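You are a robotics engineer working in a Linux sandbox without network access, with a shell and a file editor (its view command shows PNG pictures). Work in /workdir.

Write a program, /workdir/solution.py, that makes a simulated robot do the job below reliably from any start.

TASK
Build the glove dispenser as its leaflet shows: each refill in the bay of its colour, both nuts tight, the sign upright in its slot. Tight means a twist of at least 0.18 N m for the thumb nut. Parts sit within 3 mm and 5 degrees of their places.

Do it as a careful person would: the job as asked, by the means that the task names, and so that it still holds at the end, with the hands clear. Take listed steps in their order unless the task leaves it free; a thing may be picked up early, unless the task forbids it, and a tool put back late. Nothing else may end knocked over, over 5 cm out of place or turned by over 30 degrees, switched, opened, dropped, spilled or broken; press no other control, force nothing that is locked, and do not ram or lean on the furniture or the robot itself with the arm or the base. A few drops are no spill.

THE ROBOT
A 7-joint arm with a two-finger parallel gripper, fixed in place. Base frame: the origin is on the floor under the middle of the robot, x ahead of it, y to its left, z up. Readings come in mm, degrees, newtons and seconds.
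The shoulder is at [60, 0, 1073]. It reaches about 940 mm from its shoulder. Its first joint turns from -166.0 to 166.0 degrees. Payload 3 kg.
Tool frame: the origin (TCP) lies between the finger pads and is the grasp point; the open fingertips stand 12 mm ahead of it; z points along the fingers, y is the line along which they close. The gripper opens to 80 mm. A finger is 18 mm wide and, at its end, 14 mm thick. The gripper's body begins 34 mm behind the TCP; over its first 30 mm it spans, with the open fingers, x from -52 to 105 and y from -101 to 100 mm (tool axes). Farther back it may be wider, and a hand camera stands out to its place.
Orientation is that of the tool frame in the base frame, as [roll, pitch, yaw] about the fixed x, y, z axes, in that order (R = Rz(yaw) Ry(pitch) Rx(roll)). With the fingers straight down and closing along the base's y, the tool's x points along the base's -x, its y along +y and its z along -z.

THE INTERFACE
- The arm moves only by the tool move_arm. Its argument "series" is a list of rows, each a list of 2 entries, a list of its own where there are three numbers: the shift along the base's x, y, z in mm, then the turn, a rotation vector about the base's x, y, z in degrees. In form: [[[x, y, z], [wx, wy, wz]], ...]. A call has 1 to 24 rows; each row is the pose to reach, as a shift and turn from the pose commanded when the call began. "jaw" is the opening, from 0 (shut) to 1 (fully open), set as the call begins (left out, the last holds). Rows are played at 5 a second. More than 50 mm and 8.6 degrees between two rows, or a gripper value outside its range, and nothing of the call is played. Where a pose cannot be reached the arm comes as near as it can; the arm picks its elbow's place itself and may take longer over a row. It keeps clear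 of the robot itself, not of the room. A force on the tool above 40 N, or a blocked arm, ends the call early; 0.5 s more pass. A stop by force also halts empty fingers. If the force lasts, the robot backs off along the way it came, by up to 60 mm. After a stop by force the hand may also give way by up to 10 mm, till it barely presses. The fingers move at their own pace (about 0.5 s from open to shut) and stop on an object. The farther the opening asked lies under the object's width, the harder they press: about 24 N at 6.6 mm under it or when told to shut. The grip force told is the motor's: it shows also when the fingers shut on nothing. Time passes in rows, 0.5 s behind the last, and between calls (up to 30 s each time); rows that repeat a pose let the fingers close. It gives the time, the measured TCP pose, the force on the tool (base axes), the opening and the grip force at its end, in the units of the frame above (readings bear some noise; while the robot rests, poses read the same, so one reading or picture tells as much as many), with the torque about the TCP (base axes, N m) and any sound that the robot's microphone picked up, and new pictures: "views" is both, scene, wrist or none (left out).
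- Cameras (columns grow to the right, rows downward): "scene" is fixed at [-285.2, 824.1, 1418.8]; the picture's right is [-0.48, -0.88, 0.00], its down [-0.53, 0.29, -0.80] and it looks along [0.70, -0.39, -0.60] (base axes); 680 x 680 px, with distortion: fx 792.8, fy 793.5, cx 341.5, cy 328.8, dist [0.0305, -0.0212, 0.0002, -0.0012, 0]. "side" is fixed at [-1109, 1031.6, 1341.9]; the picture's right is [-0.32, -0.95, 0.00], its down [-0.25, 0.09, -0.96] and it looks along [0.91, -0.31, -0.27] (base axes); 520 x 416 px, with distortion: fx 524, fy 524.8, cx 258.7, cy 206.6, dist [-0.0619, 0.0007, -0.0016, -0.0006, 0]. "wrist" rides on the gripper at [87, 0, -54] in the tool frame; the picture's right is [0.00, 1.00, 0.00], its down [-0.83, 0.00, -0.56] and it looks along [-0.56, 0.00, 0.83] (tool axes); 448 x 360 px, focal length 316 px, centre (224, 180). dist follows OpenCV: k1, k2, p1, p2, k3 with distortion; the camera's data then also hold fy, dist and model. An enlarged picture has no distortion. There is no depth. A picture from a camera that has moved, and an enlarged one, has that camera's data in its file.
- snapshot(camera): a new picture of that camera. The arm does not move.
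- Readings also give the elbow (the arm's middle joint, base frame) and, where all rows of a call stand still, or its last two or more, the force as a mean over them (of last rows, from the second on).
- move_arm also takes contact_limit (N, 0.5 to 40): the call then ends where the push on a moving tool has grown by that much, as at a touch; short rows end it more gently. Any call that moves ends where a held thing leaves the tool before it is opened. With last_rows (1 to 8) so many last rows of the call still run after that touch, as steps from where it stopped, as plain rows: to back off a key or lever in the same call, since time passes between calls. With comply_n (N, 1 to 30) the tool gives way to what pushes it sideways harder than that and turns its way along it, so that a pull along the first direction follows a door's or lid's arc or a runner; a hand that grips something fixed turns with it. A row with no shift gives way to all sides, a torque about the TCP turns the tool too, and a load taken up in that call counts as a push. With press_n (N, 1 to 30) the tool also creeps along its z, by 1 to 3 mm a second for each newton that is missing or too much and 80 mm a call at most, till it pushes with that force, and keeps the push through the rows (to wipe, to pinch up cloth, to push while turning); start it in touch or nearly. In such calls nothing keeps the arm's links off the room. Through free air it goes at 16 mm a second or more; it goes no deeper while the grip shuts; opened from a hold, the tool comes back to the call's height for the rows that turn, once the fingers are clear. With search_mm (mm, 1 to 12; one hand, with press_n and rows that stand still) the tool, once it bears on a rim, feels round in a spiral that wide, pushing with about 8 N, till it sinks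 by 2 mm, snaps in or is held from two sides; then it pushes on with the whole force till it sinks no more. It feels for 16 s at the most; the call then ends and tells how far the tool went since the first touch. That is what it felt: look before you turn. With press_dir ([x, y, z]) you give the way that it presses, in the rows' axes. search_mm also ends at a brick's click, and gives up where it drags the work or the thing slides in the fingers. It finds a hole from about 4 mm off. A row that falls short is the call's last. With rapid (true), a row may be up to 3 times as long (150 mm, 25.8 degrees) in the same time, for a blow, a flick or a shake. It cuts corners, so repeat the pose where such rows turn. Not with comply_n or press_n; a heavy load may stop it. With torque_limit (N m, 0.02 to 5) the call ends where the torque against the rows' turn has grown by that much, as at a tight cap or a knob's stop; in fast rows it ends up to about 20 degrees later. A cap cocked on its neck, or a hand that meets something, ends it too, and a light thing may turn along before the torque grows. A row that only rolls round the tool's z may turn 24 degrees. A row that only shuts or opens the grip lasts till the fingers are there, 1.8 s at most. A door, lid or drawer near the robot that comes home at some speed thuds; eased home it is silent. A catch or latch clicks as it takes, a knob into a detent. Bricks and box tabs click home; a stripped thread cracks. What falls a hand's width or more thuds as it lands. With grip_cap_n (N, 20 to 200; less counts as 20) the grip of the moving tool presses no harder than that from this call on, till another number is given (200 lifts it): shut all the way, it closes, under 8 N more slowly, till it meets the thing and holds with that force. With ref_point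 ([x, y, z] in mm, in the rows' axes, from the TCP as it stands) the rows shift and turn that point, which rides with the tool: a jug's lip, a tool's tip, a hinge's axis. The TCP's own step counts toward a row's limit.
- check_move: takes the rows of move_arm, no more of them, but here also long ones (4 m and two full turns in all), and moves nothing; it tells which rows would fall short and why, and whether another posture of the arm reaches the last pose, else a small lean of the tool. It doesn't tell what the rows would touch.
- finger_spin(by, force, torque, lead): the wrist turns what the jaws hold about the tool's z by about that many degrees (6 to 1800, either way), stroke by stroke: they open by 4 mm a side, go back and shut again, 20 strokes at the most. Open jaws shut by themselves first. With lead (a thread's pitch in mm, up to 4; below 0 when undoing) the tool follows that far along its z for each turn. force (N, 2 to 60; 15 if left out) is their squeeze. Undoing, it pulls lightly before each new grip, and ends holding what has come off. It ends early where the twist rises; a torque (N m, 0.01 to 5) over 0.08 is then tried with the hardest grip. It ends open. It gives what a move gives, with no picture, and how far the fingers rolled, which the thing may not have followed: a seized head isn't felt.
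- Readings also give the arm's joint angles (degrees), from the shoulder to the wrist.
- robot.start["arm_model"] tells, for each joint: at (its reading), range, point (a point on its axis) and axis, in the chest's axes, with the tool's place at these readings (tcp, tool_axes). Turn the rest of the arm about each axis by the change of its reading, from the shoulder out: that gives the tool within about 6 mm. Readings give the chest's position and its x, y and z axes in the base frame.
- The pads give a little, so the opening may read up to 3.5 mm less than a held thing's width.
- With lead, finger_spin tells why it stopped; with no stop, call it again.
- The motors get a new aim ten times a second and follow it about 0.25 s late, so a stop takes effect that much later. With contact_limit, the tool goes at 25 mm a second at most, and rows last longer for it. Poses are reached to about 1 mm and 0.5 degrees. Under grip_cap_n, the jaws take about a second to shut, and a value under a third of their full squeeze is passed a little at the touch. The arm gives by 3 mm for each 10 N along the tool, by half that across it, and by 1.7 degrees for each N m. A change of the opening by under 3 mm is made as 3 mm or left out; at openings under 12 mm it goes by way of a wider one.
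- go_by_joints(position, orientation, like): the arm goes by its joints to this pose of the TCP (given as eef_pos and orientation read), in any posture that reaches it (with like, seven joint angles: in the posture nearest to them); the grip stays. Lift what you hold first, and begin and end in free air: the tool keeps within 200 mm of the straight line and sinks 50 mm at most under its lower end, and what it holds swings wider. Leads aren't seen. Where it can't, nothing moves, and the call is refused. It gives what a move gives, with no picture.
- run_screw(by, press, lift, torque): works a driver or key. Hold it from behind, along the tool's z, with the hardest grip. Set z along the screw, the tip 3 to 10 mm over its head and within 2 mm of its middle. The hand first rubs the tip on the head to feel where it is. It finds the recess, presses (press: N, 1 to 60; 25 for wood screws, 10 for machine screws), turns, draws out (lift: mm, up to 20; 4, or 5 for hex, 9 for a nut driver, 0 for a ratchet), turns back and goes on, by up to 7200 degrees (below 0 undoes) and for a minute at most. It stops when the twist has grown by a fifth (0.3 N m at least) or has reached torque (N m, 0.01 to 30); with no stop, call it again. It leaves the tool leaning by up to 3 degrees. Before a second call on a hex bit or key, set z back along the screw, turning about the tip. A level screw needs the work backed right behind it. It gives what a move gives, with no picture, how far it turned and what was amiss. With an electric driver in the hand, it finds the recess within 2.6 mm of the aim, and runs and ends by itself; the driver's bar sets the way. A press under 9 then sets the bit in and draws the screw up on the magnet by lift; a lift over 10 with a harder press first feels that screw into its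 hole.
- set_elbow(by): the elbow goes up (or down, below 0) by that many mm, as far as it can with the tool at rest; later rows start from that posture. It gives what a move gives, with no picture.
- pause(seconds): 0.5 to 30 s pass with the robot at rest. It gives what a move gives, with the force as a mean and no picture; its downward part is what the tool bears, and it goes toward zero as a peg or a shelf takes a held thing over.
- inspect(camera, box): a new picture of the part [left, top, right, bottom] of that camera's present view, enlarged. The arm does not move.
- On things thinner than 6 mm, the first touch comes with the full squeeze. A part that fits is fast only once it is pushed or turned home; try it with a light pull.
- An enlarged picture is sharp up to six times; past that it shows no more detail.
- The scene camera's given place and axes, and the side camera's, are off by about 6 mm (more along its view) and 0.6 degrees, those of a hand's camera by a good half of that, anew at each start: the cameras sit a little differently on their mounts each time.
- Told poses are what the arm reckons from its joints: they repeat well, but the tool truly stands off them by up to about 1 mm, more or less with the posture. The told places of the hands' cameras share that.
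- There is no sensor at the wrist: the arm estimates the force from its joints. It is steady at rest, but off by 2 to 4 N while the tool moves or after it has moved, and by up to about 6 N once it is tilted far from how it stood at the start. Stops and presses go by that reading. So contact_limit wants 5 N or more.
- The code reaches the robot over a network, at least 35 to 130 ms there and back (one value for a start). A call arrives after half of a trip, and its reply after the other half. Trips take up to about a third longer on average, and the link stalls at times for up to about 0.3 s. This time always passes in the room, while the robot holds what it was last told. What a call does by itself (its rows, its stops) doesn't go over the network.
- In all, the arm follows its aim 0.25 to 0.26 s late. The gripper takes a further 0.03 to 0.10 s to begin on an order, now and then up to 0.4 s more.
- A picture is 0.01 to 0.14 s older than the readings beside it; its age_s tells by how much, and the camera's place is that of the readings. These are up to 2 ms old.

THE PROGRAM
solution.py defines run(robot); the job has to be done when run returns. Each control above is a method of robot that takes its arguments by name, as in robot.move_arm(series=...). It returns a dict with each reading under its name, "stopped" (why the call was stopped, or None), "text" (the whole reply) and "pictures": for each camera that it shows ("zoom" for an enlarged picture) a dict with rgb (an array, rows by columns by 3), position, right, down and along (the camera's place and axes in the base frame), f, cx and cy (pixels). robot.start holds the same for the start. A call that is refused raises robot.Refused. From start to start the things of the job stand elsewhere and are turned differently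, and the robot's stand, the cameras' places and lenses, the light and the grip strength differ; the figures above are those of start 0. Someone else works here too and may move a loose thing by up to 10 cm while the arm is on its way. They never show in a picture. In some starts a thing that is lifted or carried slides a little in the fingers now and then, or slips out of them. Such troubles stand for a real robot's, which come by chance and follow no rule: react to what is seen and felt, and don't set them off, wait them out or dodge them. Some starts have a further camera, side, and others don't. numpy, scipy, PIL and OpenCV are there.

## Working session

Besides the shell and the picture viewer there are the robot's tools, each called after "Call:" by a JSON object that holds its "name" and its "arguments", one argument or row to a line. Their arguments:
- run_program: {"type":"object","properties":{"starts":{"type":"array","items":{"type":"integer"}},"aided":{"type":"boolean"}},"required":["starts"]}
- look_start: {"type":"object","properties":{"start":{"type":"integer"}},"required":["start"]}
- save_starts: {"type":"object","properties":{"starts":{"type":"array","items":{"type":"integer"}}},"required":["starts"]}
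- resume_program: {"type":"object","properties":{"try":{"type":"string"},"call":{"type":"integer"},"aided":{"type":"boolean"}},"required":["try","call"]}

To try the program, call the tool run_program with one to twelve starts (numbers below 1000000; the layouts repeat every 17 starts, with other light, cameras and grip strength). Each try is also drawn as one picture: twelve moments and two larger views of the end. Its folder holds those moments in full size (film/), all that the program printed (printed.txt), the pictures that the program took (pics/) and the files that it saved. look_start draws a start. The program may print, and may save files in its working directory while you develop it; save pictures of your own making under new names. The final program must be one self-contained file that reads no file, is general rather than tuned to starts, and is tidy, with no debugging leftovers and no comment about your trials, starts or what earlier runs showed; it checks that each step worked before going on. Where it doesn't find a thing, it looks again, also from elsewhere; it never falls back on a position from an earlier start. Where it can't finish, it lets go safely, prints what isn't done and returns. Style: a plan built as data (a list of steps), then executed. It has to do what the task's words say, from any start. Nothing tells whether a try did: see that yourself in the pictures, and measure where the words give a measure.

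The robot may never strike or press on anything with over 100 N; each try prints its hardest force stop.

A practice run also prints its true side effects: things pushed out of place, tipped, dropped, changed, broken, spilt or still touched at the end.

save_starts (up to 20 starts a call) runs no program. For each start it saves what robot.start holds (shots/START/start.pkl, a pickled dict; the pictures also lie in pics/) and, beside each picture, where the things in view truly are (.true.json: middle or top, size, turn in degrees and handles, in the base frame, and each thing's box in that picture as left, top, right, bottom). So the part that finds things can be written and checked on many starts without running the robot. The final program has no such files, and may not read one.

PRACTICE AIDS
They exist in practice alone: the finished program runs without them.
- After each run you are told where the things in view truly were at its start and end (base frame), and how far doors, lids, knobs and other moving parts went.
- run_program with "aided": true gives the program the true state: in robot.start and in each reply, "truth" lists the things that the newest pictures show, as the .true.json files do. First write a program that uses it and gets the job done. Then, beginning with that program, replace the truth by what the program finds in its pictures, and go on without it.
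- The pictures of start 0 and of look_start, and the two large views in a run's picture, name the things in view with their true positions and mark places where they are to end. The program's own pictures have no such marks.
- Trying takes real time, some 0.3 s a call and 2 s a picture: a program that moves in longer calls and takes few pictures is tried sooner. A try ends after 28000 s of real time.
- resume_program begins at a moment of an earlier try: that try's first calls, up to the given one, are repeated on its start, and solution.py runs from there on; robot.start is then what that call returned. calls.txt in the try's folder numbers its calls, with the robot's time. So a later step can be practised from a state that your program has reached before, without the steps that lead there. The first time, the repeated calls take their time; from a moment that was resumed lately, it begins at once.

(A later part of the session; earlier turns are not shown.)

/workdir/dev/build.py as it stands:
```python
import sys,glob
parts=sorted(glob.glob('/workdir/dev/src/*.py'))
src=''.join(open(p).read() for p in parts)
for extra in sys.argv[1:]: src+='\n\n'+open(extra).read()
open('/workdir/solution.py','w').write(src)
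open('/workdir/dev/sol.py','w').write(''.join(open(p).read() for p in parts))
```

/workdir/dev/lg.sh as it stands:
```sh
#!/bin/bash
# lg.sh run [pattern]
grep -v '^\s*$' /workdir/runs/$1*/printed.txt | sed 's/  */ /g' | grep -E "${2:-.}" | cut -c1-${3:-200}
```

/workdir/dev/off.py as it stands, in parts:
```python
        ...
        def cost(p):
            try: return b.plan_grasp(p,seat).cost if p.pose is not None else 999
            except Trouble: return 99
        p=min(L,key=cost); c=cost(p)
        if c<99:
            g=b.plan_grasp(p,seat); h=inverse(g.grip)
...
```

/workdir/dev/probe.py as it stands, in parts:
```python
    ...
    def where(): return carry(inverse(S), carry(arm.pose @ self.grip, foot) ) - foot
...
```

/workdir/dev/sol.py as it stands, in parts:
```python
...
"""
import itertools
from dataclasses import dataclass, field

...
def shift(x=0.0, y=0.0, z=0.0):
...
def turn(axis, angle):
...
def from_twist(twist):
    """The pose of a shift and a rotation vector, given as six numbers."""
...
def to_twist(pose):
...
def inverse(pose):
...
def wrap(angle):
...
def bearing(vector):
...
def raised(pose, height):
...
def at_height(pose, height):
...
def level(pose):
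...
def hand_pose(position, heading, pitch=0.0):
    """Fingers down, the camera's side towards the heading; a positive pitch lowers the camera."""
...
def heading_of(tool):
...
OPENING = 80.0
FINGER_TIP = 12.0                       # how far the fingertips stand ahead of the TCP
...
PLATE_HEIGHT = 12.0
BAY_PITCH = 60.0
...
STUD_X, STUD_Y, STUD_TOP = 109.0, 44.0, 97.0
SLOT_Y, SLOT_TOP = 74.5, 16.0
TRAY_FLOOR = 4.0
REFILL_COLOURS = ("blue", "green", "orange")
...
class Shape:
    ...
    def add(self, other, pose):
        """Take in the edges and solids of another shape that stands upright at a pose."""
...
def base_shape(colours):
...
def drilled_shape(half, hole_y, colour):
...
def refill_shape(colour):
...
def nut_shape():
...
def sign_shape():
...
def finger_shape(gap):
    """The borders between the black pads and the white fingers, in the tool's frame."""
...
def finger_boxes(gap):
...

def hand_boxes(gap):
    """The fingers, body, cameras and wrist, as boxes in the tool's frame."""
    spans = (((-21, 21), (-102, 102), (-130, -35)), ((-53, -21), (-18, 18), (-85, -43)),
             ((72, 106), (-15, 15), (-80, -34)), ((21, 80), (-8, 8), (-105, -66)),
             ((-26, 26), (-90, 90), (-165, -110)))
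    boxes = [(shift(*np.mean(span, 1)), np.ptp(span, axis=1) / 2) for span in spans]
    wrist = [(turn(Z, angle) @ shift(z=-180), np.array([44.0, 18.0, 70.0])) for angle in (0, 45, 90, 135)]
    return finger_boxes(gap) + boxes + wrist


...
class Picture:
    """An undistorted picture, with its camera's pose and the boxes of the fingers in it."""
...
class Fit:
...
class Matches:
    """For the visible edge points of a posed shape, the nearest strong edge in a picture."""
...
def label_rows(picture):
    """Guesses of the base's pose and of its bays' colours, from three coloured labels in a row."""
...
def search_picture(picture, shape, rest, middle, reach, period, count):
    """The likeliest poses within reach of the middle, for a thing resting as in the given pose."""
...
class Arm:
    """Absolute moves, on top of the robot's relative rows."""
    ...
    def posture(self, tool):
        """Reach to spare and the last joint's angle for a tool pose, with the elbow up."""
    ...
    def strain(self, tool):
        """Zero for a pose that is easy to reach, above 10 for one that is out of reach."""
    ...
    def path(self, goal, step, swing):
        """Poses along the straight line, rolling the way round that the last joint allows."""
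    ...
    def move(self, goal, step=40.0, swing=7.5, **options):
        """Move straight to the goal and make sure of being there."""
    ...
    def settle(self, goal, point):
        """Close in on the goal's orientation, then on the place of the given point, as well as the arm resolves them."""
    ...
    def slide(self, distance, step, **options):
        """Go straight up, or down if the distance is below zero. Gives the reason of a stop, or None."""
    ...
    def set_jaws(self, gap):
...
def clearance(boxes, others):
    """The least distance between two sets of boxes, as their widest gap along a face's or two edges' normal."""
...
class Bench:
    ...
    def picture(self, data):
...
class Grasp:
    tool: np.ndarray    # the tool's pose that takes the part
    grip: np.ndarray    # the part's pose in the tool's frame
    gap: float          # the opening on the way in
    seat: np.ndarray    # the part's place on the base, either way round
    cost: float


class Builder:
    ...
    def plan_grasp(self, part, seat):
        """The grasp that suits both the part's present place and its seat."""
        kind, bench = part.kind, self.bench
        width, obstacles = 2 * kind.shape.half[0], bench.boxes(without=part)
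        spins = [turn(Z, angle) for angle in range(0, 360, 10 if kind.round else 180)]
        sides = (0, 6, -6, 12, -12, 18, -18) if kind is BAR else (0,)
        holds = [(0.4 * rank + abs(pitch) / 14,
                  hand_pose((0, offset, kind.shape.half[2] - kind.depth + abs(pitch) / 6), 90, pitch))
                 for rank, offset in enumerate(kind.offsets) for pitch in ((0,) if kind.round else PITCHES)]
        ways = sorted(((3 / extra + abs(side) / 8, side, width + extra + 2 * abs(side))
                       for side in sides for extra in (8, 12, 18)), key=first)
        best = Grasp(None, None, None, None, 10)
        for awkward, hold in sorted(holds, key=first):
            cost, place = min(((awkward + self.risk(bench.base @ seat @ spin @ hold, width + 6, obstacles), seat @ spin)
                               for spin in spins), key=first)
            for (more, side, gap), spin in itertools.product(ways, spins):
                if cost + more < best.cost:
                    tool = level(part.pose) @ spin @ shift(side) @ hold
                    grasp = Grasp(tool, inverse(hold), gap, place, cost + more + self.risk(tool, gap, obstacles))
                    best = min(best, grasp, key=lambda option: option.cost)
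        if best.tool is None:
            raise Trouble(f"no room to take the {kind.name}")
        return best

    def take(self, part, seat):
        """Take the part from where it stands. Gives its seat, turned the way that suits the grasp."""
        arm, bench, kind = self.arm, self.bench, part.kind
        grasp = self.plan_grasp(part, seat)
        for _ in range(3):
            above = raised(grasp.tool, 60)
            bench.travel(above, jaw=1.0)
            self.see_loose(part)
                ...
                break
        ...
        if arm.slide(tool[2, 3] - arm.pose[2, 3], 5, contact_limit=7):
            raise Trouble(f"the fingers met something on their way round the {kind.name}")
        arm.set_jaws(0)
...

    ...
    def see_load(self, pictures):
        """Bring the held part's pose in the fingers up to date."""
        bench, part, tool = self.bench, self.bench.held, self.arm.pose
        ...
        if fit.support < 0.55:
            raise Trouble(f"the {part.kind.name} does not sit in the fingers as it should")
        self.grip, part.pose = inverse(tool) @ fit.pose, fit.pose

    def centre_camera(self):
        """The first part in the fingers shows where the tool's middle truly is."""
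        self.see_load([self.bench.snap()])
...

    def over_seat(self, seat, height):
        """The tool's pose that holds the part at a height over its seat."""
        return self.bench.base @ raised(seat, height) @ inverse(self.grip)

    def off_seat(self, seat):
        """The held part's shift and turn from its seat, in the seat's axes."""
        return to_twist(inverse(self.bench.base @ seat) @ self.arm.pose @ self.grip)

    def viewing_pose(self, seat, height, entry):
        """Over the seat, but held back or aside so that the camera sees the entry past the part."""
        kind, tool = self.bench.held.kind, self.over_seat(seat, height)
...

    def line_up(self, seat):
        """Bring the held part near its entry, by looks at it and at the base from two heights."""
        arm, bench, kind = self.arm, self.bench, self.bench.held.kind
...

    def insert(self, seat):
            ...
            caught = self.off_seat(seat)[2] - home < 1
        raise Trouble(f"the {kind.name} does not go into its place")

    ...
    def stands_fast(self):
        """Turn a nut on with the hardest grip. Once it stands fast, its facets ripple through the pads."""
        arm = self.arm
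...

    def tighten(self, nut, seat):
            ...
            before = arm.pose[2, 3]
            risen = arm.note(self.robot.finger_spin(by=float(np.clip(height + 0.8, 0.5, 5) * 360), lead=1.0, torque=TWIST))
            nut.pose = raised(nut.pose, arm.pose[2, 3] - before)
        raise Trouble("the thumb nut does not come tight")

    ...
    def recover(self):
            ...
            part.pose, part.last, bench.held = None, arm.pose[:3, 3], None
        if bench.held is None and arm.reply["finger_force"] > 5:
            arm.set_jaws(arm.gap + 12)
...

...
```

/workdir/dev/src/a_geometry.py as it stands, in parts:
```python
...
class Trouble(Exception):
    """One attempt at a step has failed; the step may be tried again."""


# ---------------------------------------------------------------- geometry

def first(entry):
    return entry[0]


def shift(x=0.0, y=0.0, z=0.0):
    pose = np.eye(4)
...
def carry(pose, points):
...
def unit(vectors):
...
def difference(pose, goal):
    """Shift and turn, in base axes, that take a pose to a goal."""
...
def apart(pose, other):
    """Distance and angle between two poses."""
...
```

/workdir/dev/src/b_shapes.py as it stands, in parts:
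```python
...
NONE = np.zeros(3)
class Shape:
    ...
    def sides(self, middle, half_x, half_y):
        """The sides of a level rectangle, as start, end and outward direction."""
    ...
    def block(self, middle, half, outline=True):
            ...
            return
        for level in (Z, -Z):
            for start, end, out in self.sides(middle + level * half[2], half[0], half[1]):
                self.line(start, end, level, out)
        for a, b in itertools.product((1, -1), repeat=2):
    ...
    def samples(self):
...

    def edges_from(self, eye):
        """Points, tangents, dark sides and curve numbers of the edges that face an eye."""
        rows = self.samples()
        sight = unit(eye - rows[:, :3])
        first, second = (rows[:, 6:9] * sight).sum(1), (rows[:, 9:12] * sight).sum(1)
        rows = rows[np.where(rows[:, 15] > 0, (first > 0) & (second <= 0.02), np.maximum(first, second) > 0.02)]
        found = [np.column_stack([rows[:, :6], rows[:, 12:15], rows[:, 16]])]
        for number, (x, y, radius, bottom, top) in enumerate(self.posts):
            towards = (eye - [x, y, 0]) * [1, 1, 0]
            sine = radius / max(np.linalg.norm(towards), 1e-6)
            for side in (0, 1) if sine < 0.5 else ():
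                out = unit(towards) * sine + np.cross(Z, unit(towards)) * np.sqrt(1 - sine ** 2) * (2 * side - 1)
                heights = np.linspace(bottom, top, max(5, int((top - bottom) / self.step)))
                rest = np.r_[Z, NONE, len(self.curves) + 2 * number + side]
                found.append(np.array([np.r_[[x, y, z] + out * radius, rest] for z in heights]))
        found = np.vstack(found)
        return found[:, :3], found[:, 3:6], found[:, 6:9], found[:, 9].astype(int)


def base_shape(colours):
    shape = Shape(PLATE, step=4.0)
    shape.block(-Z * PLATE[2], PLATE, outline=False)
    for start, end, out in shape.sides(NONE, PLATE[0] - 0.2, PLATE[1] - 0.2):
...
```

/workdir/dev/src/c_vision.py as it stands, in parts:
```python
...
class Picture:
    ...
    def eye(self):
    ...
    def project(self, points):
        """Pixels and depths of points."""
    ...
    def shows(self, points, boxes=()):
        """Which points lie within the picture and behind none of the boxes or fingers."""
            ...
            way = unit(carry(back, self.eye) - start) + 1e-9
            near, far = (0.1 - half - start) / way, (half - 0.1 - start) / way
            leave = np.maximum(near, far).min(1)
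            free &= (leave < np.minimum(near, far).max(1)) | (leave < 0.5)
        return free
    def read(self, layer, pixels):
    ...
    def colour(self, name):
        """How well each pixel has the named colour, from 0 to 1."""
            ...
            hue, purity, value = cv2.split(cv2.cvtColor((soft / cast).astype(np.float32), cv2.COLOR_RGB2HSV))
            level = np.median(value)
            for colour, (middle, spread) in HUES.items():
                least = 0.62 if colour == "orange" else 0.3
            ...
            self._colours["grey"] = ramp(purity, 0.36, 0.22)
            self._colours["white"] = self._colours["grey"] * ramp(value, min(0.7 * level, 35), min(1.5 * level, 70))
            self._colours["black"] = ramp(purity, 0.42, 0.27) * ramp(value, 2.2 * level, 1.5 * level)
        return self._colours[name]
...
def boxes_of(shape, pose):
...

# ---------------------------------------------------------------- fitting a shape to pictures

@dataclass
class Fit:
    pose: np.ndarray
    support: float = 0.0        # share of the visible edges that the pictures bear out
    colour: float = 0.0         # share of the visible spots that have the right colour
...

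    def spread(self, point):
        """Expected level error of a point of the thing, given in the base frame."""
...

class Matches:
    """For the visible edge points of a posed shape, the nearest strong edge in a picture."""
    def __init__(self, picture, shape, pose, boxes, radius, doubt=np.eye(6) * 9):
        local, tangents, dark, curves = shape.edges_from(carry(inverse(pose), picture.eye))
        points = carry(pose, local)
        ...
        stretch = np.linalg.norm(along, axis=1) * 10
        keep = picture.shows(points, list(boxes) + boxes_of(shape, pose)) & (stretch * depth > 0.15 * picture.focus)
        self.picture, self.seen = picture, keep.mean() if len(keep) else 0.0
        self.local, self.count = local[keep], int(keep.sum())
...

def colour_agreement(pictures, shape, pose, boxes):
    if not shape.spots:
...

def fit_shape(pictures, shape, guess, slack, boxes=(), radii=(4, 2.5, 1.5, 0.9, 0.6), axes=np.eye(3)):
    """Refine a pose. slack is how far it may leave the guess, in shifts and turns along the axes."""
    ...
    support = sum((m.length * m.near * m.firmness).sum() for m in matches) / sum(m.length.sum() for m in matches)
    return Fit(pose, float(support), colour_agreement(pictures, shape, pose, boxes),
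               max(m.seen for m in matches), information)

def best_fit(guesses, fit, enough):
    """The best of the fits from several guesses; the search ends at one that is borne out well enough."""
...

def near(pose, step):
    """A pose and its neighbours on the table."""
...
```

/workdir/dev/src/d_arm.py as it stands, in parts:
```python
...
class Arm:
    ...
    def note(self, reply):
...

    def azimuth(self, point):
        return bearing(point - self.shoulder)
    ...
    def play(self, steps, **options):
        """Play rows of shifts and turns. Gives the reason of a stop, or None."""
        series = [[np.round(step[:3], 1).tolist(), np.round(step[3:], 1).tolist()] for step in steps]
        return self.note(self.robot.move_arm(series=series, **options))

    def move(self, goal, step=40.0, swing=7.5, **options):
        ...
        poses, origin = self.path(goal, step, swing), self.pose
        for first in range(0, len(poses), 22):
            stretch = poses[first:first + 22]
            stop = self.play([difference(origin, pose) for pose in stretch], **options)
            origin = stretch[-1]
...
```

View /workdir/runs/022_start6/film.png

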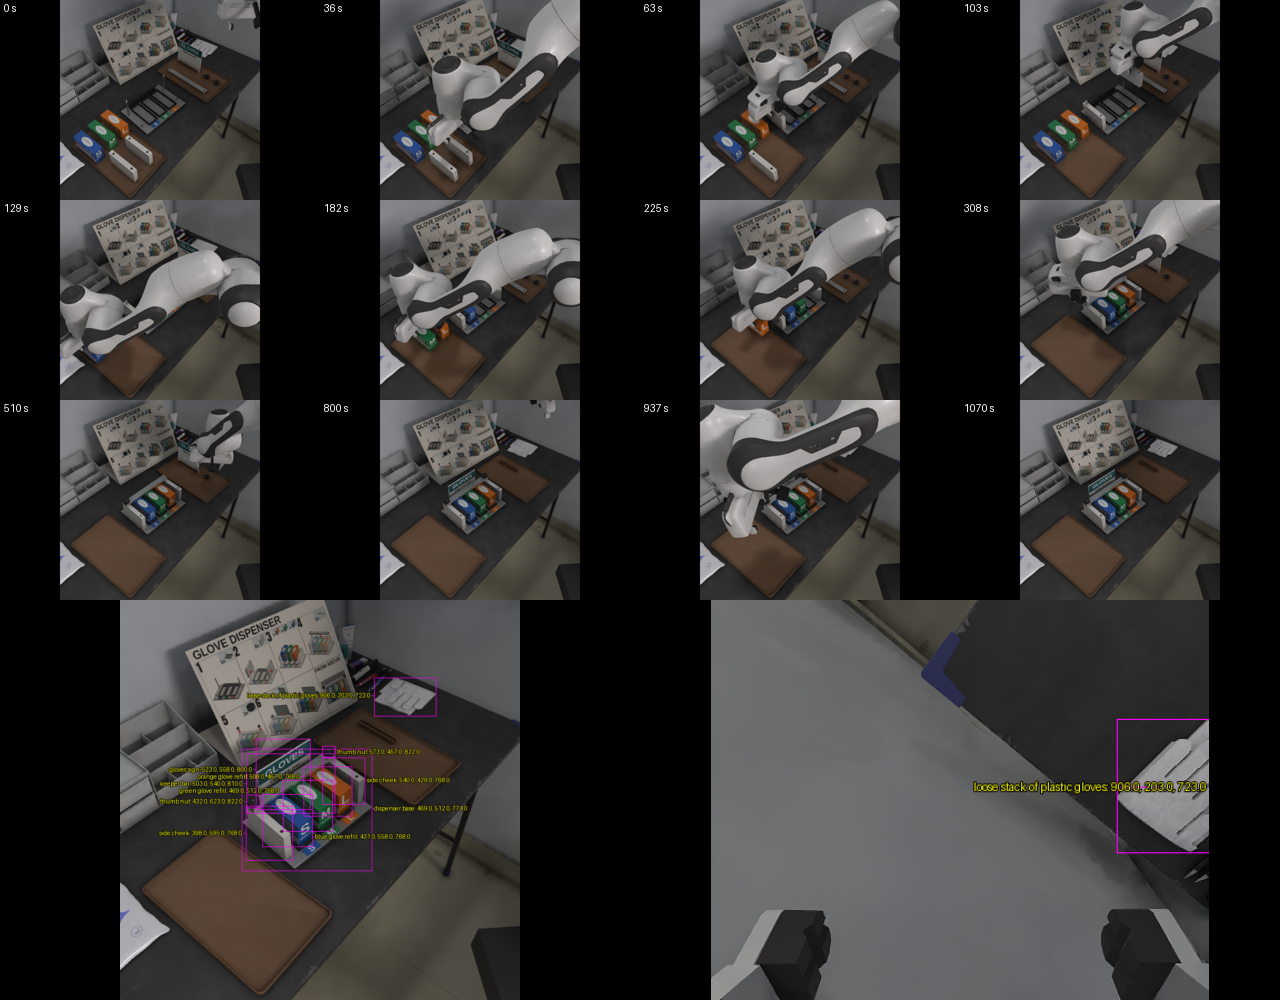

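```bash
cd /workdir && dev/lg.sh 022_start6 "." 230 | awk '/> fit sign/{c++} c==1' | head -70; ls start0/pics; ls shots/0/pics
```

```text
> fit sign
> choose sign
 GRASP sign cost 0.17 gap 22.0 grip [ 0. 14. 54.5] pitch 0 posture [ 67.48 -17.73] [ 82.51 -81.42]
> take sign
 GRASP sign cost 0.17 gap 22.0 grip [ 0. 14. 54.5] pitch 0 posture [ 67.48 -17.73] [ 82.51 -81.42]
 #381 t729 move_a 12 [[176.8, -170.2, -74.9], [0.1, -11.0, 81.7]] {'jaw': 1.0} -> [734.6, 302.9, 904.1] F[-0.1, -0.2, 0.3] g80.2/0.0 q7 -16.1 ez 1239 
 FIT90 see_loose x1 sup 0.96 col 1.00 seen 0.85 moved [-1.05 -0.05 0.53 0.47 0.08 -0.04] at [745.27 311.64 790.25] yaw 131.90 sd [0.16 0.18 0.18 0.13 0.12 0.13]
 GRASP sign cost 0.17 gap 22.0 grip [ 0. 14. 54.5] pitch 0 posture [ 67.13 -17.77] [ 82.51 -81.42]
 #383 t730 move_a 2 [[0.2, -0.6, -26.4], [0.1, -0.3, -0.1]] {'jaw': np.float64(0.28)} -> [734.5, 301.9, 877.8] F[-0.5, -0.7, 2.2] g21.7/0.1 q7 -15.8 ez 1229 
 FIT91 see_loose x1 sup 0.92 col 1.00 seen 0.85 moved [ 0.22 -0.56 -0.49 0.05 -0.01 0.02] at [745.54 312.18 789.75] yaw 131.91 sd [0.23 0.29 1.31 0.13 0.12 0.15]
 #385 t731 move_a 2 [[0.0, 0.0, 0.0], [0.1, -0.1, 0.1]] -> [734.7, 302.2, 877.8] F[-0.5, -1.0, 1.7] g21.7/0.1 q7 -15.6 ez 1230 
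 #386 t732 move_a 2 [[0.0, 0.0, 0.0], [0.1, 0.2, 0.1]] -> [734.3, 302.5, 877.7] F[0.0, -1.0, 2.1] g21.7/0.2 q7 -15.9 ez 1230 
 #387 t734 move_a 2 [[0.5, 0.2, -0.0], [0.0, 0.0, 0.0]] -> [735.4, 302.2, 877.8] F[0.1, -0.5, 1.8] g21.7/0.1 q7 -15.9 ez 1229 
 #388 t735 move_a 2 [[-0.2, 0.4, -0.0], [0.0, 0.0, 0.0]] -> [735.4, 302.3, 877.9] F[0.1, -0.5, 1.8] g21.7/0.0 q7 -15.9 ez 1229 
 #389 t736 move_a 2 [[-0.2, 0.3, -0.0], [0.0, 0.0, 0.0]] -> [734.5, 303.5, 877.9] F[0.1, -1.2, 1.8] g21.7/0.1 q7 -15.8 ez 1230 
 #390 t737 move_a 2 [[0.4, -0.4, -0.0], [0.0, 0.0, 0.0]] -> [735.5, 302.4, 877.8] F[-0.2, -0.1, 2.4] g21.7/0.1 q7 -15.9 ez 1229 
 #391 t738 move_a 2 [[-0.2, 0.3, -0.0], [0.0, 0.0, 0.0]] -> [735.3, 303.4, 878.0] F[-0.1, 0.1, 2.2] g21.7/0.0 q7 -15.8 ez 1229 
 #392 t739 move_a 2 [[-0.1, -0.3, -0.0], [0.0, 0.0, 0.0]] -> [735.3, 303.3, 878.0] F[-0.1, 0.1, 2.2] g21.7/0.1 q7 -15.8 ez 1229 
 #393 t741 move_a 7 [[-0.0, -0.0, -33.7], [0.0, 0.0, 0.0]] {'contact_limit': 7} -> [734.8, 302.5, 843.7] F[-0.8, -0.7, 1.0] g21.7/0.1 q7 -15.8 ez 1214 
 #394 t742 move_a 2 [[0.0, 0.0, 0.0], [0.0, 0.0, 0.0]] {'jaw': 0.0} -> [734.7, 302.4, 843.9] F[-1.1, -0.8, 1.3] g4.2/25.9 q7 -15.8 ez 1214 
 TRUE gloves sign [746.0, 313.0, 817.0] 42.0 0
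 #395 t744 move_a 5 [[0.0, 0.0, 25.0], [0.0, 0.0, 0.0]] -> [734.7, 302.9, 868.7] F[-0.4, 0.2, -2.5] g4.2/25.8 q7 -15.8 ez 1226 
> line_up
 TRUE gloves sign [746.0, 313.0, 952.0] 42.0 0
 #396 t745 move_a 5 [[0.0, 0.0, 136.7], [0.0, 0.0, 0.0]] -> [734.6, 302.9, 1004.7] F[1.2, 0.1, -2.8] g4.2/26.2 q7 -16.1 ez 1267 
 TRUE gloves sign [525.0, 559.0, 954.0] 130.0 0
 #397 t748 move_a 12 [[-200.5, 244.4, 0.5], [0.3, -0.1, 88.8]] -> [534.7, 546.6, 1006.5] F[-0.5, -1.3, -0.8] g4.2/26.3 q7 -73.7 ez 1278 
 FIT92 see_load x1 sup 0.95 col 1.00 seen 0.63 moved [-0.05 -0.02 2.6 -0.37 0.19 0.15] at [525.1 558.1 955.05] yaw -139.45 sd [0.32 0.32 1.18 0.16 0.18 0.16]
 FIT93 refit_base x1 sup 0.87 col 1.00 seen 0.32 moved [-0.16 0.78 0.17 0.02 -0.02 0.03] at [468.13 510.51 730.87] yaw -49.41 sd [0.08 0.07 0.14 0.04 0.04 0.04]
 TRUE gloves sign [524.0, 560.0, 826.0] 131.0 1
 #400 t750 move_a 4 [[-0.5, 1.7, -128.6], [-0.8, -0.2, 0.0]] -> [533.9, 549.0, 878.2] F[0.4, -1.1, 0.9] g4.2/25.9 q7 -72.1 ez 1237 
 FIT94 see_load x1 sup 1.00 col 0.92 seen 0.63 moved [ 0.58 0.53 0.07 -0.01 -0.45 -0.2 ] at [524.46 558.75 826.57] yaw -139.35 sd [0.31 0.3 1.18 0.15 0.17 0.16]
 FIT95 refit_base x1 sup 0.90 col 0.50 seen 0.29 moved [-0.06 0.16 0.2 0. -0. -0.03] at [468.21 510.66 731.06] yaw -49.44 sd [0.05 0.05 0.08 0.04 0.03 0.03]
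 FIT96 refine_base x1 sup 0.84 col 0.50 seen 0.07 moved [ 0. 0.33 -0.08 -0. 0. 0. ] at [468.47 510.87 730.98] yaw -49.44 sd [0.07 0.08 0.35 0.01 0.01 0.01]
> insert
 TRUE gloves sign [525.0, 560.0, 822.0] 131.0 0
 #403 t752 move_a 1 [[0.5, 0.1, -3.2], [0.5, -0.2, -0.1]] -> [534.2, 549.0, 874.2] F[-0.4, -0.7, 1.8] g4.2/26.3 q7 -72.3 ez 1236 
 TRUE gloves sign [525.0, 560.0, 818.0] 131.0 0
 #404 t753 move_a 2 [[-0.0, -0.0, -4.2], [0.0, 0.0, 0.0]] -> [534.0, 549.1, 870.3] F[0.1, -0.7, 0.8] g4.2/26.0 q7 -72.2 ez 1234 
 #405 t754 move_a 2 [[0.0, 0.0, 0.0], [0.0, -0.2, -0.1]] -> [533.7, 549.2, 870.4] F[0.2, -1.3, 0.5] g4.2/25.8 q7 -71.8 ez 1235 
 #406 t755 move_a 2 [[0.2, 0.2, -0.0], [0.0, 0.0, 0.0]] -> [533.9, 549.1, 870.3] F[0.1, -1.3, 0.6] g4.2/26.1 q7 -71.9 ez 1235 
 #407 t756 move_a 2 [[0.1, 0.3, -0.0], [0.0, 0.0, 0.0]] -> [533.9, 549.1, 870.4] F[0.1, -1.3, 0.6] g4.2/25.9 q7 -71.9 ez 1235 
 #408 t757 move_a 2 [[0.1, 0.3, -0.0], [0.0, 0.0, 0.0]] -> [534.6, 549.5, 870.3] F[-0.3, -0.9, 0.1] g4.2/26.0 q7 -71.9 ez 1234 
 #409 t758 move_a 2 [[-0.3, 0.0, -0.0], [0.0, 0.0, 0.0]] -> [534.5, 549.5, 870.2] F[-0.2, -0.9, 0.1] g4.2/26.0 q7 -71.9 ez 1234 
 TRUE gloves sign [525.0, 561.0, 809.0] 131.0 1
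 #410 t760 move_a 5 [[-0.0, -0.0, -9.0], [0.0, 0.0, 0.0]] {'contact_limit': 10} -> [534.3, 549.4, 861.3] F[0.3, -0.2, 1.1] g4.2/26.4 q7 -71.7 ez 1230 
 OFF [-0.13 -0.03 11.26 0.24 -0. -0. ]
 TRUE gloves sign [526.0, 561.0, 800.0] 131.0 0
 #411 t762 move_a 8 [[-0.0, -0.0, -14.3], [0.0, 0.0, 0.0]] {'contact_limit': 10} -> [535.3, 549.4, 851.9] F[1.4, -1.8, 9.2] g4.2/26.0 q7 -71.9 ez 1225 
 FIT97 see_load x1 sup 0.97 col 0.91 seen 0.59 moved [ 0.06 -0.28 -1.1 0.36 -0.44 -0. ] at [525.82 559.97 799.27] yaw -139.45 sd [0.8 0.87 1.57 0.63 0.62 0.16]
 OFF [-0.93 -0.02 0.86 0.2 -0.34 -0.01]
> let_go
 #413 t763 move_a 2 [[0.0, 0.0, 0.0], [0.0, 0.0, 0.0]] {'jaw': 0.04} -> [535.0, 549.3, 851.9] F[0.3, -0.1, 0.6] g4.2/25.8 q7 -71.8 ez 1225 
 #414 t765 move_a 2 [[0.0, 0.0, 0.0], [0.0, 0.0, 0.0]] {'jaw': 0.1} -> [535.0, 549.3, 851.9] F[1.2, 0.1, 0.6] g8.0/0.0 q7 -71.8 ez 1225 
 TRUE gloves sign [523.0, 559.0, 800.0] 130.0 2
 #415 t766 move_a 5 [[0.0, 0.0, 40.0], [0.0, 0.0, 0.0]] -> [534.7, 549.5, 886.6] F[-0.1, -1.8, 0.2] g8.0/0.0 q7 -72.2 ez 1241 
> check_seat sign
 #416 t767 move_a 1 [[0.0, 0.0, 4.4], [0.0, 0.0, 0.0]] -> [534.5, 549.6, 891.5] F[-0.2, -2.2, -0.7] g8.0/0.1 q7 -72.3 ez 1243 
 #417 t769 move_a 4 [[4.1, -7.3, 124.8], [-7.8, -6.5, -0.0]] {'jaw': 1.0} -> [538.9, 542.6, 1016.4] F[0.3, -0.4, 1.0] g80.2/0.1 q7 -70.5 ez 1276 
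 FIT98 refit_base x1 sup 0.82 col 1.00 seen 0.58 moved [ 0.47 -0.74 0.03 0.01 -0.03 0.08] at [468.22 510.03 731.01] yaw -49.36 sd [0.08 0.06 0.13 0.04 0.04 0.03]
 FIT99 check_seat x1 sup 0.57 col 0.79 seen 0.53 moved [-0. 0. 0.01 0. -0. 0.06] at [524.77 558.6 798.47] yaw -139.30 sd [1.21 1.29 1.5 0.92 0.89 0.3 ]
! check_seat: the sign does not sit in its place
! fit: the sign does not sit in its place
> recover
 #419 t770 move_a 1 [[0.0, 0.0, 0.0], [0.0, 0.0, 0.0]] -> [538.2, 542.3, 1016.3] F[0.9, -0.8, 1.8] g80.2/0.0 q7 -70.5 ez 1277 
 #420 t771 move_a 1 [[0.0, 0.0, 5.0], [0.0, 0.0, 0.0]] -> [538.2, 542.1, 1020.9] F[0.3, -0.9, 0.9] g80.2/0.1 q7 -70.6 ez 1278 
000_scene.json
000_scene.png
000_side.json
000_side.png
000_wrist.json
000_wrist.png
000_scene.json
000_scene.png
000_scene.true.json
000_side.json
000_side.png
000_side.true.json
000_wrist.json
000_wrist.png
000_wrist.true.json
```

```bash
cd /workdir && cp -r dev/src dev/src_022 && python - <<'EOF'
import re
def sub(path, old, new, count=1):
    s=open(path).read(); assert old in s, (path, old); open(path,'w').write(s.replace(old,new,count))
A='dev/src/a_geometry.py'; B='dev/src/b_shapes.py'; C='dev/src/c_vision.py'; D='dev/src/d_arm.py'
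sub(A,'''    """One attempt at a step has failed; the step may be tried again."""
''','''    """One attempt at a step has failed; the step may be tried again."""


class BadGrip(Trouble):
    """The part in the fingers has to be put down and taken anew."""


class BaseMoved(Trouble):
    """The base has to be looked for anew."""
''')
s=open(B).read()
i=s.index('    def edges_from'); j=s.index('def base_shape')
s=s[:i]+'''    def edges_from(self, eye):
        """Points, tangents, dark sides and curve numbers of the edges that face an eye, and what must be in view
        for each to show: the point itself or, for a rim, the bit of the plate behind it."""
        rows = self.samples()
        sight = unit(eye - rows[:, :3])
        face, other, rim = (rows[:, 6:9] * sight).sum(1), (rows[:, 9:12] * sight).sum(1), rows[:, 15] > 0
        behind = rows[:, :3] - sight * (rim * rows[:, 2] / np.maximum(sight[:, 2], 0.05))[:, None]
        outlined = (face > 0) & (other <= 0.02) & np.all(abs(behind[:, :2]) < self.half[:2], axis=1)
        found = [np.column_stack([rows[:, :6], rows[:, 12:15], behind, rows[:, 16]])[
            np.where(rim, outlined, np.maximum(face, other) > 0.02)]]
        for number, (x, y, radius, bottom, top) in enumerate(self.posts):
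            towards = (eye - [x, y, 0]) * [1, 1, 0]
            sine = radius / max(np.linalg.norm(towards), 1e-6)
            for side in (0, 1) if sine < 0.5 else ():
                out = unit(towards) * sine + np.cross(Z, unit(towards)) * np.sqrt(1 - sine ** 2) * (2 * side - 1)
                line = np.linspace([x, y, bottom], [x, y, top], max(5, int((top - bottom) / self.step))) + out * radius
                found.append([np.r_[point, Z, NONE, point, len(self.curves) + 2 * number + side] for point in line])
        found = np.vstack(found)
        return found[:, :3], found[:, 3:6], found[:, 6:9], found[:, 12].astype(int), found[:, 9:12]


'''+s[j:]
s=s.replace('''        for level in (Z, -Z):
            for start, end, out in self.sides(middle + level * half[2], half[0], half[1]):
                self.line(start, end, level, out)''','''        for up in (Z, -Z):
            for start, end, out in self.sides(middle + up * half[2], half[0], half[1]):
                self.line(start, end, up, out)''')
open(B,'w').write(s)
sub(C,'local, tangents, dark, curves = shape.edges_from','local, tangents, dark, curves, probes = shape.edges_from')
sub(C,'''        keep = picture.shows(points, list(boxes) + boxes_of(shape, pose)) & (stretch * depth > 0.15 * picture.focus)
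''','''        keep = picture.shows(carry(pose, probes), list(boxes) + boxes_of(shape, pose))
        keep &= stretch * depth > 0.15 * picture.focus
''')
s=open(C).read()
i=s.index('def colour_agreement'); j=s.index('def fit_shape')
s=s[:i]+'''def colour_agreement(picture, shape, pose, boxes):
    points = carry(pose, np.reshape([spot[0] for spot in shape.spots], (-1, 3)))
    faces = np.reshape([spot[1] for spot in shape.spots], (-1, 3)) @ pose[:3, :3].T
    names = np.array([spot[2] for spot in shape.spots])
    shown = picture.shows(points, list(boxes) + boxes_of(shape, pose))
    shown &= (unit(picture.eye - points) * faces).sum(1) > 0.2
    votes = [picture.read(picture.colour(name), picture.project(points[shown & (names == name)])[0]).mean()
             for name in set(names[shown])]
    return float(np.mean(votes)) if votes else 0.5


'''+s[j:]
s=s.replace('colour_agreement(pictures, shape, pose, boxes),','colour_agreement(pictures[0], shape, pose, boxes),')
i=s.index('def best_fit'); j=s.index('def near(')
s=s[:i]+'''def best_fit(pictures, shape, guesses, slack, boxes, enough, radii=RADII, axes=np.eye(3)):
    """The best fit from several guesses, the first being the likeliest; ends at one that is borne out well enough."""
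    best = fit_shape(pictures, shape, guesses[0], slack, boxes, [radius for radius in radii if radius <= 1.5], axes)
    lead = 0.02
    for guess in guesses:
        fit = fit_shape(pictures, shape, guess, slack, boxes, radii, axes)
        if fit.support > best.support + lead or apart(fit.pose, best.pose)[0] < 1:
            best, lead = fit, 0.02 * (guess is guesses[0])
        if best.support > enough:
            break
    return best


'''+s[j:]
s=s.replace("def fit_shape(pictures, shape, guess, slack, boxes=(), radii=(4, 2.5, 1.5, 0.9, 0.6), axes=np.eye(3)):","def fit_shape(pictures, shape, guess, slack, boxes=(), radii=RADII, axes=np.eye(3)):")
s=s.replace('''# ---------------------------------------------------------------- fitting a shape to pictures

''','''# ---------------------------------------------------------------- fitting a shape to pictures

RADII = (4, 2.5, 1.5, 0.9, 0.6)     # how far round its edges a shape's image is sought, pass by pass


''')
i=s.index('    def spread'); j=s.index('class Matches')
s=s[:i].rstrip()+'\n\n\n'+s[j:]
s=s.replace('''            level = np.median(value)
''','''            usual = np.median(value)
''').replace('min(0.7 * level, 35), min(1.5 * level, 70)','min(0.7 * usual, 35), min(1.5 * usual, 70)').replace('2.2 * level, 1.5 * level','2.2 * usual, 1.5 * usual')
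s=s.replace('''            near, far = (0.1 - half - start) / way, (half - 0.1 - start) / way
            leave = np.maximum(near, far).min(1)
            free &= (leave < np.minimum(near, far).max(1)) | (leave < 0.5)''','''            low, high = (0.1 - half - start) / way, (half - 0.1 - start) / way
            leave = np.maximum(low, high).min(1)
            free &= (leave < np.minimum(low, high).max(1)) | (leave < 0.5)''')
open(C,'w').write(s)

sub(D,'''    def azimuth(self, point):''','''    def ask(self, control, **arguments):
        try:
            return getattr(self.robot, control)(**arguments)
        except self.robot.Refused as refusal:
            raise Trouble(f"the robot refused: {refusal}") from refusal

    def rest(self):
        """Wait until the arm stands still."""
        for _ in range(6):
            before = self.pose
            self.note(self.ask("pause", seconds=0.5))
            distance, angle = apart(before, self.pose)
            if distance < 0.3 and angle < 0.2:
                return

    def azimuth(self, point):''')
sub(D,'self.note(self.robot.move_arm(series=series, **options))','self.note(self.ask("move_arm", series=series, **options))')
sub(D,'''        for first in range(0, len(poses), 22):
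            stretch = poses[first:first + 22]
            stop = self.play([difference(origin, pose) for pose in stretch], **options)''','''        for start in range(0, len(poses), 22):
            stretch = poses[start:start + 22]
            stop = self.play([difference(origin, pose) for pose in stretch + stretch[-1:]], **options)''')
EOF
grep -n "spread" dev/src/*.py; python dev/stat.py 022 3.2 | grep -E "^022"; dev/lg.sh 022_start4 "HEIGHT|finger|OFF" 260 | tail -22
```

```text
dev/src/c_vision.py:60:            for colour, (middle, spread) in HUES.items():
dev/src/c_vision.py:62:                self._colours[colour] = ramp(abs(wrap(hue - middle)), spread + 6, spread - 6) * ramp(purity, least, least + 0.12)
022_start1 grip 26.0 searches ['keeper bar'] ['CENTRE (np.float64(0.38195770404534723),)']
022_start2 grip 24.8 searches ['cheek', 'cheek', 'cheek', 'cheek', 'cheek'] ['CENTRE (np.float64(-0.07393328522086778),)']
022_start3 grip 40.0 searches [] ['CENTRE (np.float64(0.12030676672651652),)']
022_start4 grip 35.9 searches ['cheek', 'cheek', 'cheek', 'cheek', 'cheek', 'keeper bar'] ['CENTRE (np.float64(0.831895199740601),)']
022_start5 grip 25.6 searches [] ['CENTRE (np.float64(-1.3295602331904552),)']
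022_start6 grip 26.7 searches [] ['CENTRE (np.float64(0.22219605610373683),)']
022_start7 grip 24.7 searches ['cheek', 'keeper bar'] ['CENTRE (np.float64(-0.23597404961419904),)']
022_start8 grip 33.0 searches [] ['CENTRE (np.float64(-0.5091881071582598),)']
 HEIGHT centre_on 0.7101718120735541
 #319 t570 finger {'by': 543.66, 'lead': 1.0, 'torque': 0.35} -> [574.1, 555.4, 832.0] F[-1.1, 0.5, 0.9] g38.4/0.1 q7 -65.3 ez 1179 the twist at the wrist rose to the torque asked for
 TEXT mean force: [-1.09, 0.54, 1.05] | wrist_torque: [-0.12, -0.24, -0.11] | fingers rolled: 234.0 | strokes: 5 | stopped: the twist at the wrist rose to the torque asked for
 HEIGHT centre_on 0.2777883803073564
 HEIGHT stands_fast False
 #332 t630 finger {'by': 388.0, 'lead': 1.0, 'torque': 0.35} -> [574.1, 555.3, 831.5] F[-1.4, 0.9, 1.3] g39.6/0.0 q7 -83.7 ez 1177 the twist at the wrist rose to the torque asked for
 TEXT mean force: [-1.42, 0.97, 1.27] | wrist_torque: [-0.25, -0.22, -0.07] | fingers rolled: 363.0 | strokes: 6 | stopped: the twist at the wrist rose to the torque asked for
 HEIGHT centre_on 0.23193861021843531
 HEIGHT stands_fast False
 #350 t695 finger {'by': 371.5, 'lead': 1.0, 'torque': 0.35} -> [575.1, 554.1, 831.1] F[-2.0, 0.5, 0.2] g39.2/0.0 q7 -45.0 ez 1182 
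 TEXT mean force: [-2.07, 0.5, 0.15] | wrist_torque: [-0.02, -0.17, -0.13] | fingers rolled: 372.0 | strokes: 6
 HEIGHT centre_on 0.046131674796583866
 HEIGHT stands_fast False
 #364 t742 finger {'by': 304.61, 'lead': 1.0, 'torque': 0.35} -> [576.3, 552.7, 832.2] F[-0.4, 1.4, 0.1] g40.0/0.1 q7 -17.6 ez 1184 the twist at the wrist rose to the torque asked for
 TEXT mean force: [-0.49, 1.45, 0.14] | wrist_torque: [-0.3, -0.18, -0.08] | fingers rolled: 177.0 | strokes: 4 | stopped: the twist at the wrist rose to the torque asked for
 HEIGHT centre_on 0.09473390176094654
 HEIGHT stands_fast False
 #376 t794 finger {'by': 322.1, 'lead': 1.0, 'torque': 0.35} -> [577.0, 550.8, 831.4] F[-1.7, 3.0, -0.3] g39.6/0.1 q7 -136.0 ez 1170 
 TEXT mean force: [-1.19, 3.4, -0.2] | wrist_torque: [-0.26, -0.22, 0.1] | fingers rolled: 322.0 | strokes: 5
 HEIGHT centre_on 0.20999088903704433
 #380 t806 finger {'by': 363.6, 'lead': 1.0, 'torque': 0.35} -> [577.2, 551.4, 831.5] F[-0.5, 1.6, 0.5] g39.2/0.0 q7 -131.8 ez 1170 the twist at the wrist rose to the torque asked for
 TEXT mean force: [-0.48, 1.58, 0.44] | wrist_torque: [-0.19, -0.16, -0.1] | fingers rolled: 1.0 | strokes: 2 | stopped: the twist at the wrist rose to the torque asked for
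```

```bash
cd /workdir && diff -rq dev/src dev/src_022; grep -n "def best_fit" -A14 dev/src/c_vision.py; grep -n "def rest" -A9 dev/src/d_arm.py; grep -n "class BadGrip" dev/src/a_geometry.py
```

```text
Files dev/src/a_geometry.py and dev/src_022/a_geometry.py differ
Files dev/src/b_shapes.py and dev/src_022/b_shapes.py differ
Files dev/src/c_vision.py and dev/src_022/c_vision.py differ
Files dev/src/d_arm.py and dev/src_022/d_arm.py differ
187:def best_fit(pictures, shape, guesses, slack, boxes, enough, radii=RADII, axes=np.eye(3)):
188-    """The best fit from several guesses, the first being the likeliest; ends at one that is borne out well enough."""
189-    best = fit_shape(pictures, shape, guesses[0], slack, boxes, [radius for radius in radii if radius <= 1.5], axes)
190-    lead = 0.02
191-    for guess in guesses:
192-        fit = fit_shape(pictures, shape, guess, slack, boxes, radii, axes)
193-        if fit.support > best.support + lead or apart(fit.pose, best.pose)[0] < 1:
194-            best, lead = fit, 0.02 * (guess is guesses[0])
195-        if best.support > enough:
196-            break
197-    return best
198-
199-
200-def near(pose, step):
201-    """A pose and its neighbours on the table."""
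33:    def rest(self):
34-        """Wait until the arm stands still."""
35-        for _ in range(6):
36-            before = self.pose
37-            self.note(self.ask("pause", seconds=0.5))
38-            distance, angle = apart(before, self.pose)
39-            if distance < 0.3 and angle < 0.2:
40-                return
41-
42-    def azimuth(self, point):
21:class BadGrip(Trouble):
```

```bash
cd /workdir && python - <<'EOF'
C='dev/src/c_vision.py'
s=open(C).read()
s=s.replace('''    lead = 0.02
    for guess in guesses:''','''    for guess in guesses:''').replace('''        if fit.support > best.support + lead or apart(fit.pose, best.pose)[0] < 1:
            best, lead = fit, 0.02 * (guess is guesses[0])
''','''        if fit.support > best.support + (0.02 if apart(fit.pose, best.pose)[0] > 1 else -0.02):
            best = fit
''')
open(C,'w').write(s)
EOF
cat > dev/src/e_kit.py <<'EOF'
# ---------------------------------------------------------------- the kit

THREAD = 6.2    # how far over its seat a nut meets its thread


@dataclass(eq=False)
class Kind:
    name: str
    shape: Shape
    depth: float            # how far under its top the TCP takes it
    offsets: tuple          # where along it the TCP may take it, the best place first
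    entry: float            # how far over its seat it first meets the base
    mark: float             # how far from its middle it meets a stud, or the end of its bay or slot
    leeway: float = 4       # how much wider than it the fingers open to let it go
    leans: tuple = (0,)     # the angles at which it may stand in its seat
    round: bool = False

    @property
    def width(self):
        return 2 * self.shape.half[0]

    @property
    def foot(self):
        return -Z * self.shape.half[2]


CHEEK = Kind("cheek", drilled_shape((9, 60, 36.5), STUD_Y, "white"), 11, (0, 14, 26, 38), STUD_TOP, STUD_Y)
REFILLS = {colour: Kind(f"{colour} refill", refill_shape(colour), 4.5, (0, 14, 28, 40), 11, 59)
           for colour in REFILL_COLOURS}
BAR = Kind("keeper bar", drilled_shape((12, 119, 5), STUD_X, "grey"), -4, (42, 50, 58, 66), STUD_TOP - 73, STUD_X)
NUT = Kind("thumb nut", nut_shape(), -2, (0,), STUD_TOP - 83 - THREAD, 0, leeway=12, round=True)
SIGN = Kind("sign", sign_shape(), 13, (14, 26, 38), SLOT_TOP, 75, leeway=20, leans=(0, 2.2, -2.2))
KIT = (CHEEK, CHEEK, *REFILLS.values(), BAR, NUT, NUT, SIGN)


def places(colours):
    """The kind of part and its seat for each place on a base whose bays have these colours, from the left."""
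    found = {"keeper bar": (BAR, shift(0, STUD_Y, 78) @ turn(Z, 90)),
             "sign": (SIGN, shift(0, SLOT_Y, 67.5) @ turn(Z, 90))}
    for side, x in (("left", -STUD_X), ("right", STUD_X)):
        found[f"{side} cheek"] = CHEEK, shift(x, 0, 36.5)
        found[f"{side} thumb nut"] = NUT, shift(x, STUD_Y, 90.5 + THREAD)
    for x, colour in zip((-BAY_PITCH, 0, BAY_PITCH), colours):
        found[f"{colour} refill"] = REFILLS[colour], shift(x, 0, 36)
    return found


@dataclass(eq=False)
class Part:
    kind: Kind
    pose: np.ndarray = None     # where it is, if that is known
    last: np.ndarray = None     # where it was before it was taken or went missing
    grip: np.ndarray = None     # its pose in the tool's frame, while it is held
    seat: np.ndarray = None     # its pose on the base, once it is fitted

    def forget(self):
        self.pose, self.last = None, self.last if self.pose is None else self.pose

    def boxes(self):
        if self.kind.round:
            return [(self.pose @ turn(Z, angle), np.array([13, 5.4, 7.5])) for angle in (0, 45, 90, 135)]
        return boxes_of(self.kind.shape, self.pose)


EOF
cat > dev/src/f_bench.py <<'EOF'
# ---------------------------------------------------------------- looking at the bench

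SURE = 0.7      # the share of a thing's edges that a picture must bear out
ROAM = 430      # how far from the base the hand may go for a look


class Bench:
    """What is known of the things on the table, and the looks that keep it up to date."""

    def __init__(self, arm, start):
        self.arm, self.park = arm, arm.pose
        self.lens = inverse(arm.pose) @ Picture(start["pictures"]["wrist"]).told
        self.mount = np.eye(4)
        self.base = self.base_shape = self.colours = None
        self.parts = [Part(kind) for kind in KIT]

    @property
    def table(self):
        return self.base[2, 3] - PLATE_HEIGHT if self.base is not None else self.arm.shoulder[2] - 300

    @property
    def held(self):
        return next((part for part in self.parts if part.grip is not None), None)

    @property
    def safe_height(self):
        """The least height of the TCP at which the hand and its load pass over everything."""
        part = self.held
        return self.table + 160 + (FINGER_TIP if part is None else carry(part.grip, part.kind.foot)[2] + 5)

    def boxes(self, without=None, base=True, fitted=True):
        """Solid boxes of the things whose places are known."""
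        known = [part for part in self.parts
                 if part.pose is not None and part is not without and (fitted or part.seat is None)]
        return [box for part in known for box in part.boxes()] + (boxes_of(self.base_shape, self.base) if base else [])

    def picture(self, data):
        return Picture(data, self.mount, [(self.arm.pose @ pose, half) for pose, half in finger_boxes(self.arm.gap)])

    def snap(self):
        self.arm.rest()
        reply = self.arm.ask("snapshot", camera="wrist")
        self.arm.note(reply)
        if self.held:
            self.held.pose = self.arm.pose @ self.held.grip
        return self.picture(reply["pictures"]["wrist"])

    def zoom(self, whole, points, margin):
        """An enlarged picture of the part of the present view that holds the points."""
        pixels = np.clip(whole.project(np.array(points))[0], 0, whole.size)
        half = whole.size / 2 * np.clip(((np.ptp(pixels, axis=0) + 2 * margin) / whole.size).max(), 1 / 6, 0.8)
        middle = np.clip((pixels.min(0) + pixels.max(0)) / 2, half, whole.size - half)
        box = [int(value) for value in np.r_[middle - half, middle + half]]
        return self.picture(self.arm.ask("inspect", camera="wrist", box=box)["pictures"]["zoom"])

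    def travel(self, goal):
        """Go up, across and down to the goal. An empty hand opens on the way."""
        arm, safe = self.arm, self.safe_height
        options = {} if self.held else {"jaw": 1.0}
        if np.linalg.norm(difference(arm.pose, goal)[:2]) > 15 or apart(arm.pose, goal)[1] > 10:
            if arm.pose[2, 3] < safe - 3:
                arm.move(at_height(arm.pose, safe), step=30)
            if goal[2, 3] < safe - 3:
                arm.move(at_height(goal, safe), **options)
        arm.move(goal, **options)

    def view_pose(self, target, side, distance, tilt):
        """The tool's pose for a look at the target. The side turns the camera round it, from the robot's side."""
        built_in = np.degrees(np.arccos(self.lens[2, 2]))
        tool = hand_pose(NONE, self.arm.azimuth(target) + 180 + side, tilt - built_in)
        camera = tool @ self.lens
        return shift(*(target - camera[:3, 2] * distance - camera[:3, 3])) @ tool

    def look_at(self, target, side, distance, tilt):
        """Take a picture from the view asked for, or from the nearest one that the arm reaches with ease."""
        if side is None:
            side = wrap(heading_of(self.arm.pose) - self.arm.azimuth(target) - 180)
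        options = [(self.view_pose(target, side * share, distance, tilt + more), 3 * (1 - share) + more / 15)
                   for share in (1, 0.85, 0.7, 0.5, 0) for more in (0, 6, 12, 18, 24, 30)]
        tool = min(options, key=lambda option: self.arm.strain(option[0]) + option[1])[0]
        if self.base is not None:
            out = difference(self.base, tool)[:3] * [1, 1, 0]
            tool = shift(*(unit(out) * min(0, ROAM - np.linalg.norm(out)))) @ tool
        self.travel(at_height(tool, max(tool[2, 3], self.safe_height)))
        return self.snap()

    def around(self, point, swing, radius):
        """The point of the table at a radius from the shoulder, swung round it from the given point."""
        return carry(turn(Z, self.arm.azimuth(point) + swing), X * radius) + [*self.arm.shoulder[:2], self.table]

    # the base

    def assembly(self, colours):
        """The shape of the base with all that has been fitted to it."""
        shape = base_shape(colours)
        for part in self.parts:
            if part.seat is not None:
                shape.add(part.kind.shape, part.seat)
        return shape

    def place_base(self, pose):
        self.base = pose
        for part in self.parts:
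            if part.seat is not None:
                part.pose = pose @ part.seat

    def spot_base(self, picture):
        """Seek the base in a picture, by its labels and near its last place. Gives its fit, or None."""
        guesses = [guess for guess in label_rows(picture) if self.colours in (None, guess[1])]
        guesses += [(pose, self.colours) for pose in near(self.base, 8)] if self.base is not None else []
        boxes = self.held.boxes() if self.held else []
        fits = [(fit_shape([picture], self.assembly(colours), pose, (20, 20, 30, 2, 2, 10), boxes, (6, *RADII)), colours)
                for pose, colours in guesses]
        fit, colours = max(fits, key=lambda entry: entry[0].score, default=(Fit(None), None))
        if fit.support < SURE or fit.seen < 0.25:
            return None
        self.colours, self.base_shape = colours, base_shape(colours)
        self.place_base(level(fit.pose))
        return fit

    def find_base(self):
        """Look for the base with the scene camera; failing that, with the hand camera from several places."""
        self.travel(self.park)
        scene = Picture(self.arm.ask("snapshot", camera="scene")["pictures"]["scene"])
        if self.spot_base(scene):
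            return
        aim = scene.eye + scene.camera[:3, 2] * (self.table - scene.eye[2]) / scene.camera[2, 2]
        for swing, radius in itertools.product((0, 18, -18, 36, -36), (620, 460)):
            target = self.around(aim if self.base is None else self.base[:3, 3], swing, radius)
            if self.spot_base(self.look_at(target, 0, 440, 24)):
                return
        raise BaseMoved("the base is nowhere to be seen")

    def follow_base(self):
        """Find the base again after it has been moved."""
        height = self.base[2, 3]
        self.find_base()
        self.place_base(at_height(self.base, height))
        for side in (0, 60, -60):
            if self.spot_base(self.look_at(self.base[:3, 3], side, 380, 34)):
                self.place_base(at_height(self.base, height))
                return
        raise BaseMoved("the base does not show clearly")

    def calibrate(self):
        """Find how the hand camera sits, from looks at the base from all sides and at the fingers."""
        sightings = []
        for side, tilt in ((-85, 30), (0, 46), (0, 10), (80, 26), (165, 19)):
            picture = self.look_at(self.base[:3, 3], side, 310, tilt)
            if fit := self.spot_base(picture):
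                sightings.append((picture, fit, np.diag([0.6, 0.6, 0.6, 0.06, 0.06, 0.06]) ** 2, None))
        if len(sightings) < 3:
            raise BaseMoved("the base did not show clearly from all sides")
        self.solve_mount(sightings)
        whole, tool = self.snap(), self.arm.pose
        pads = [self.zoom(whole, carry(tool, [[9, side * (self.arm.gap / 2 + 7), 0]]), 45) for side in (1, -1)]
        for pad in pads:
            pad.fingers = []
        fit = best_fit(pads, finger_shape(self.arm.gap), [tool @ shift(z=back) for back in (0, 2, -2, 4, -4)],
                       (2, 2, 2, 0.02, 0.02, 0.02), [], 1, (2, 1.2, 0.7, 0.4, 0.3))
        if fit.support > 0.8:
            self.solve_mount(sightings + [(pads[0], fit, np.diag([0.6, 0.6, 0.4, 9, 9, 9]) ** 2, tool)])

    def solve_mount(self, sightings):
        """Sightings are a picture, a fit, its further uncertainty and the thing's pose if that is known."""
        weights = [np.linalg.cholesky(np.linalg.inv(np.linalg.inv(fit.information) + noise)).T
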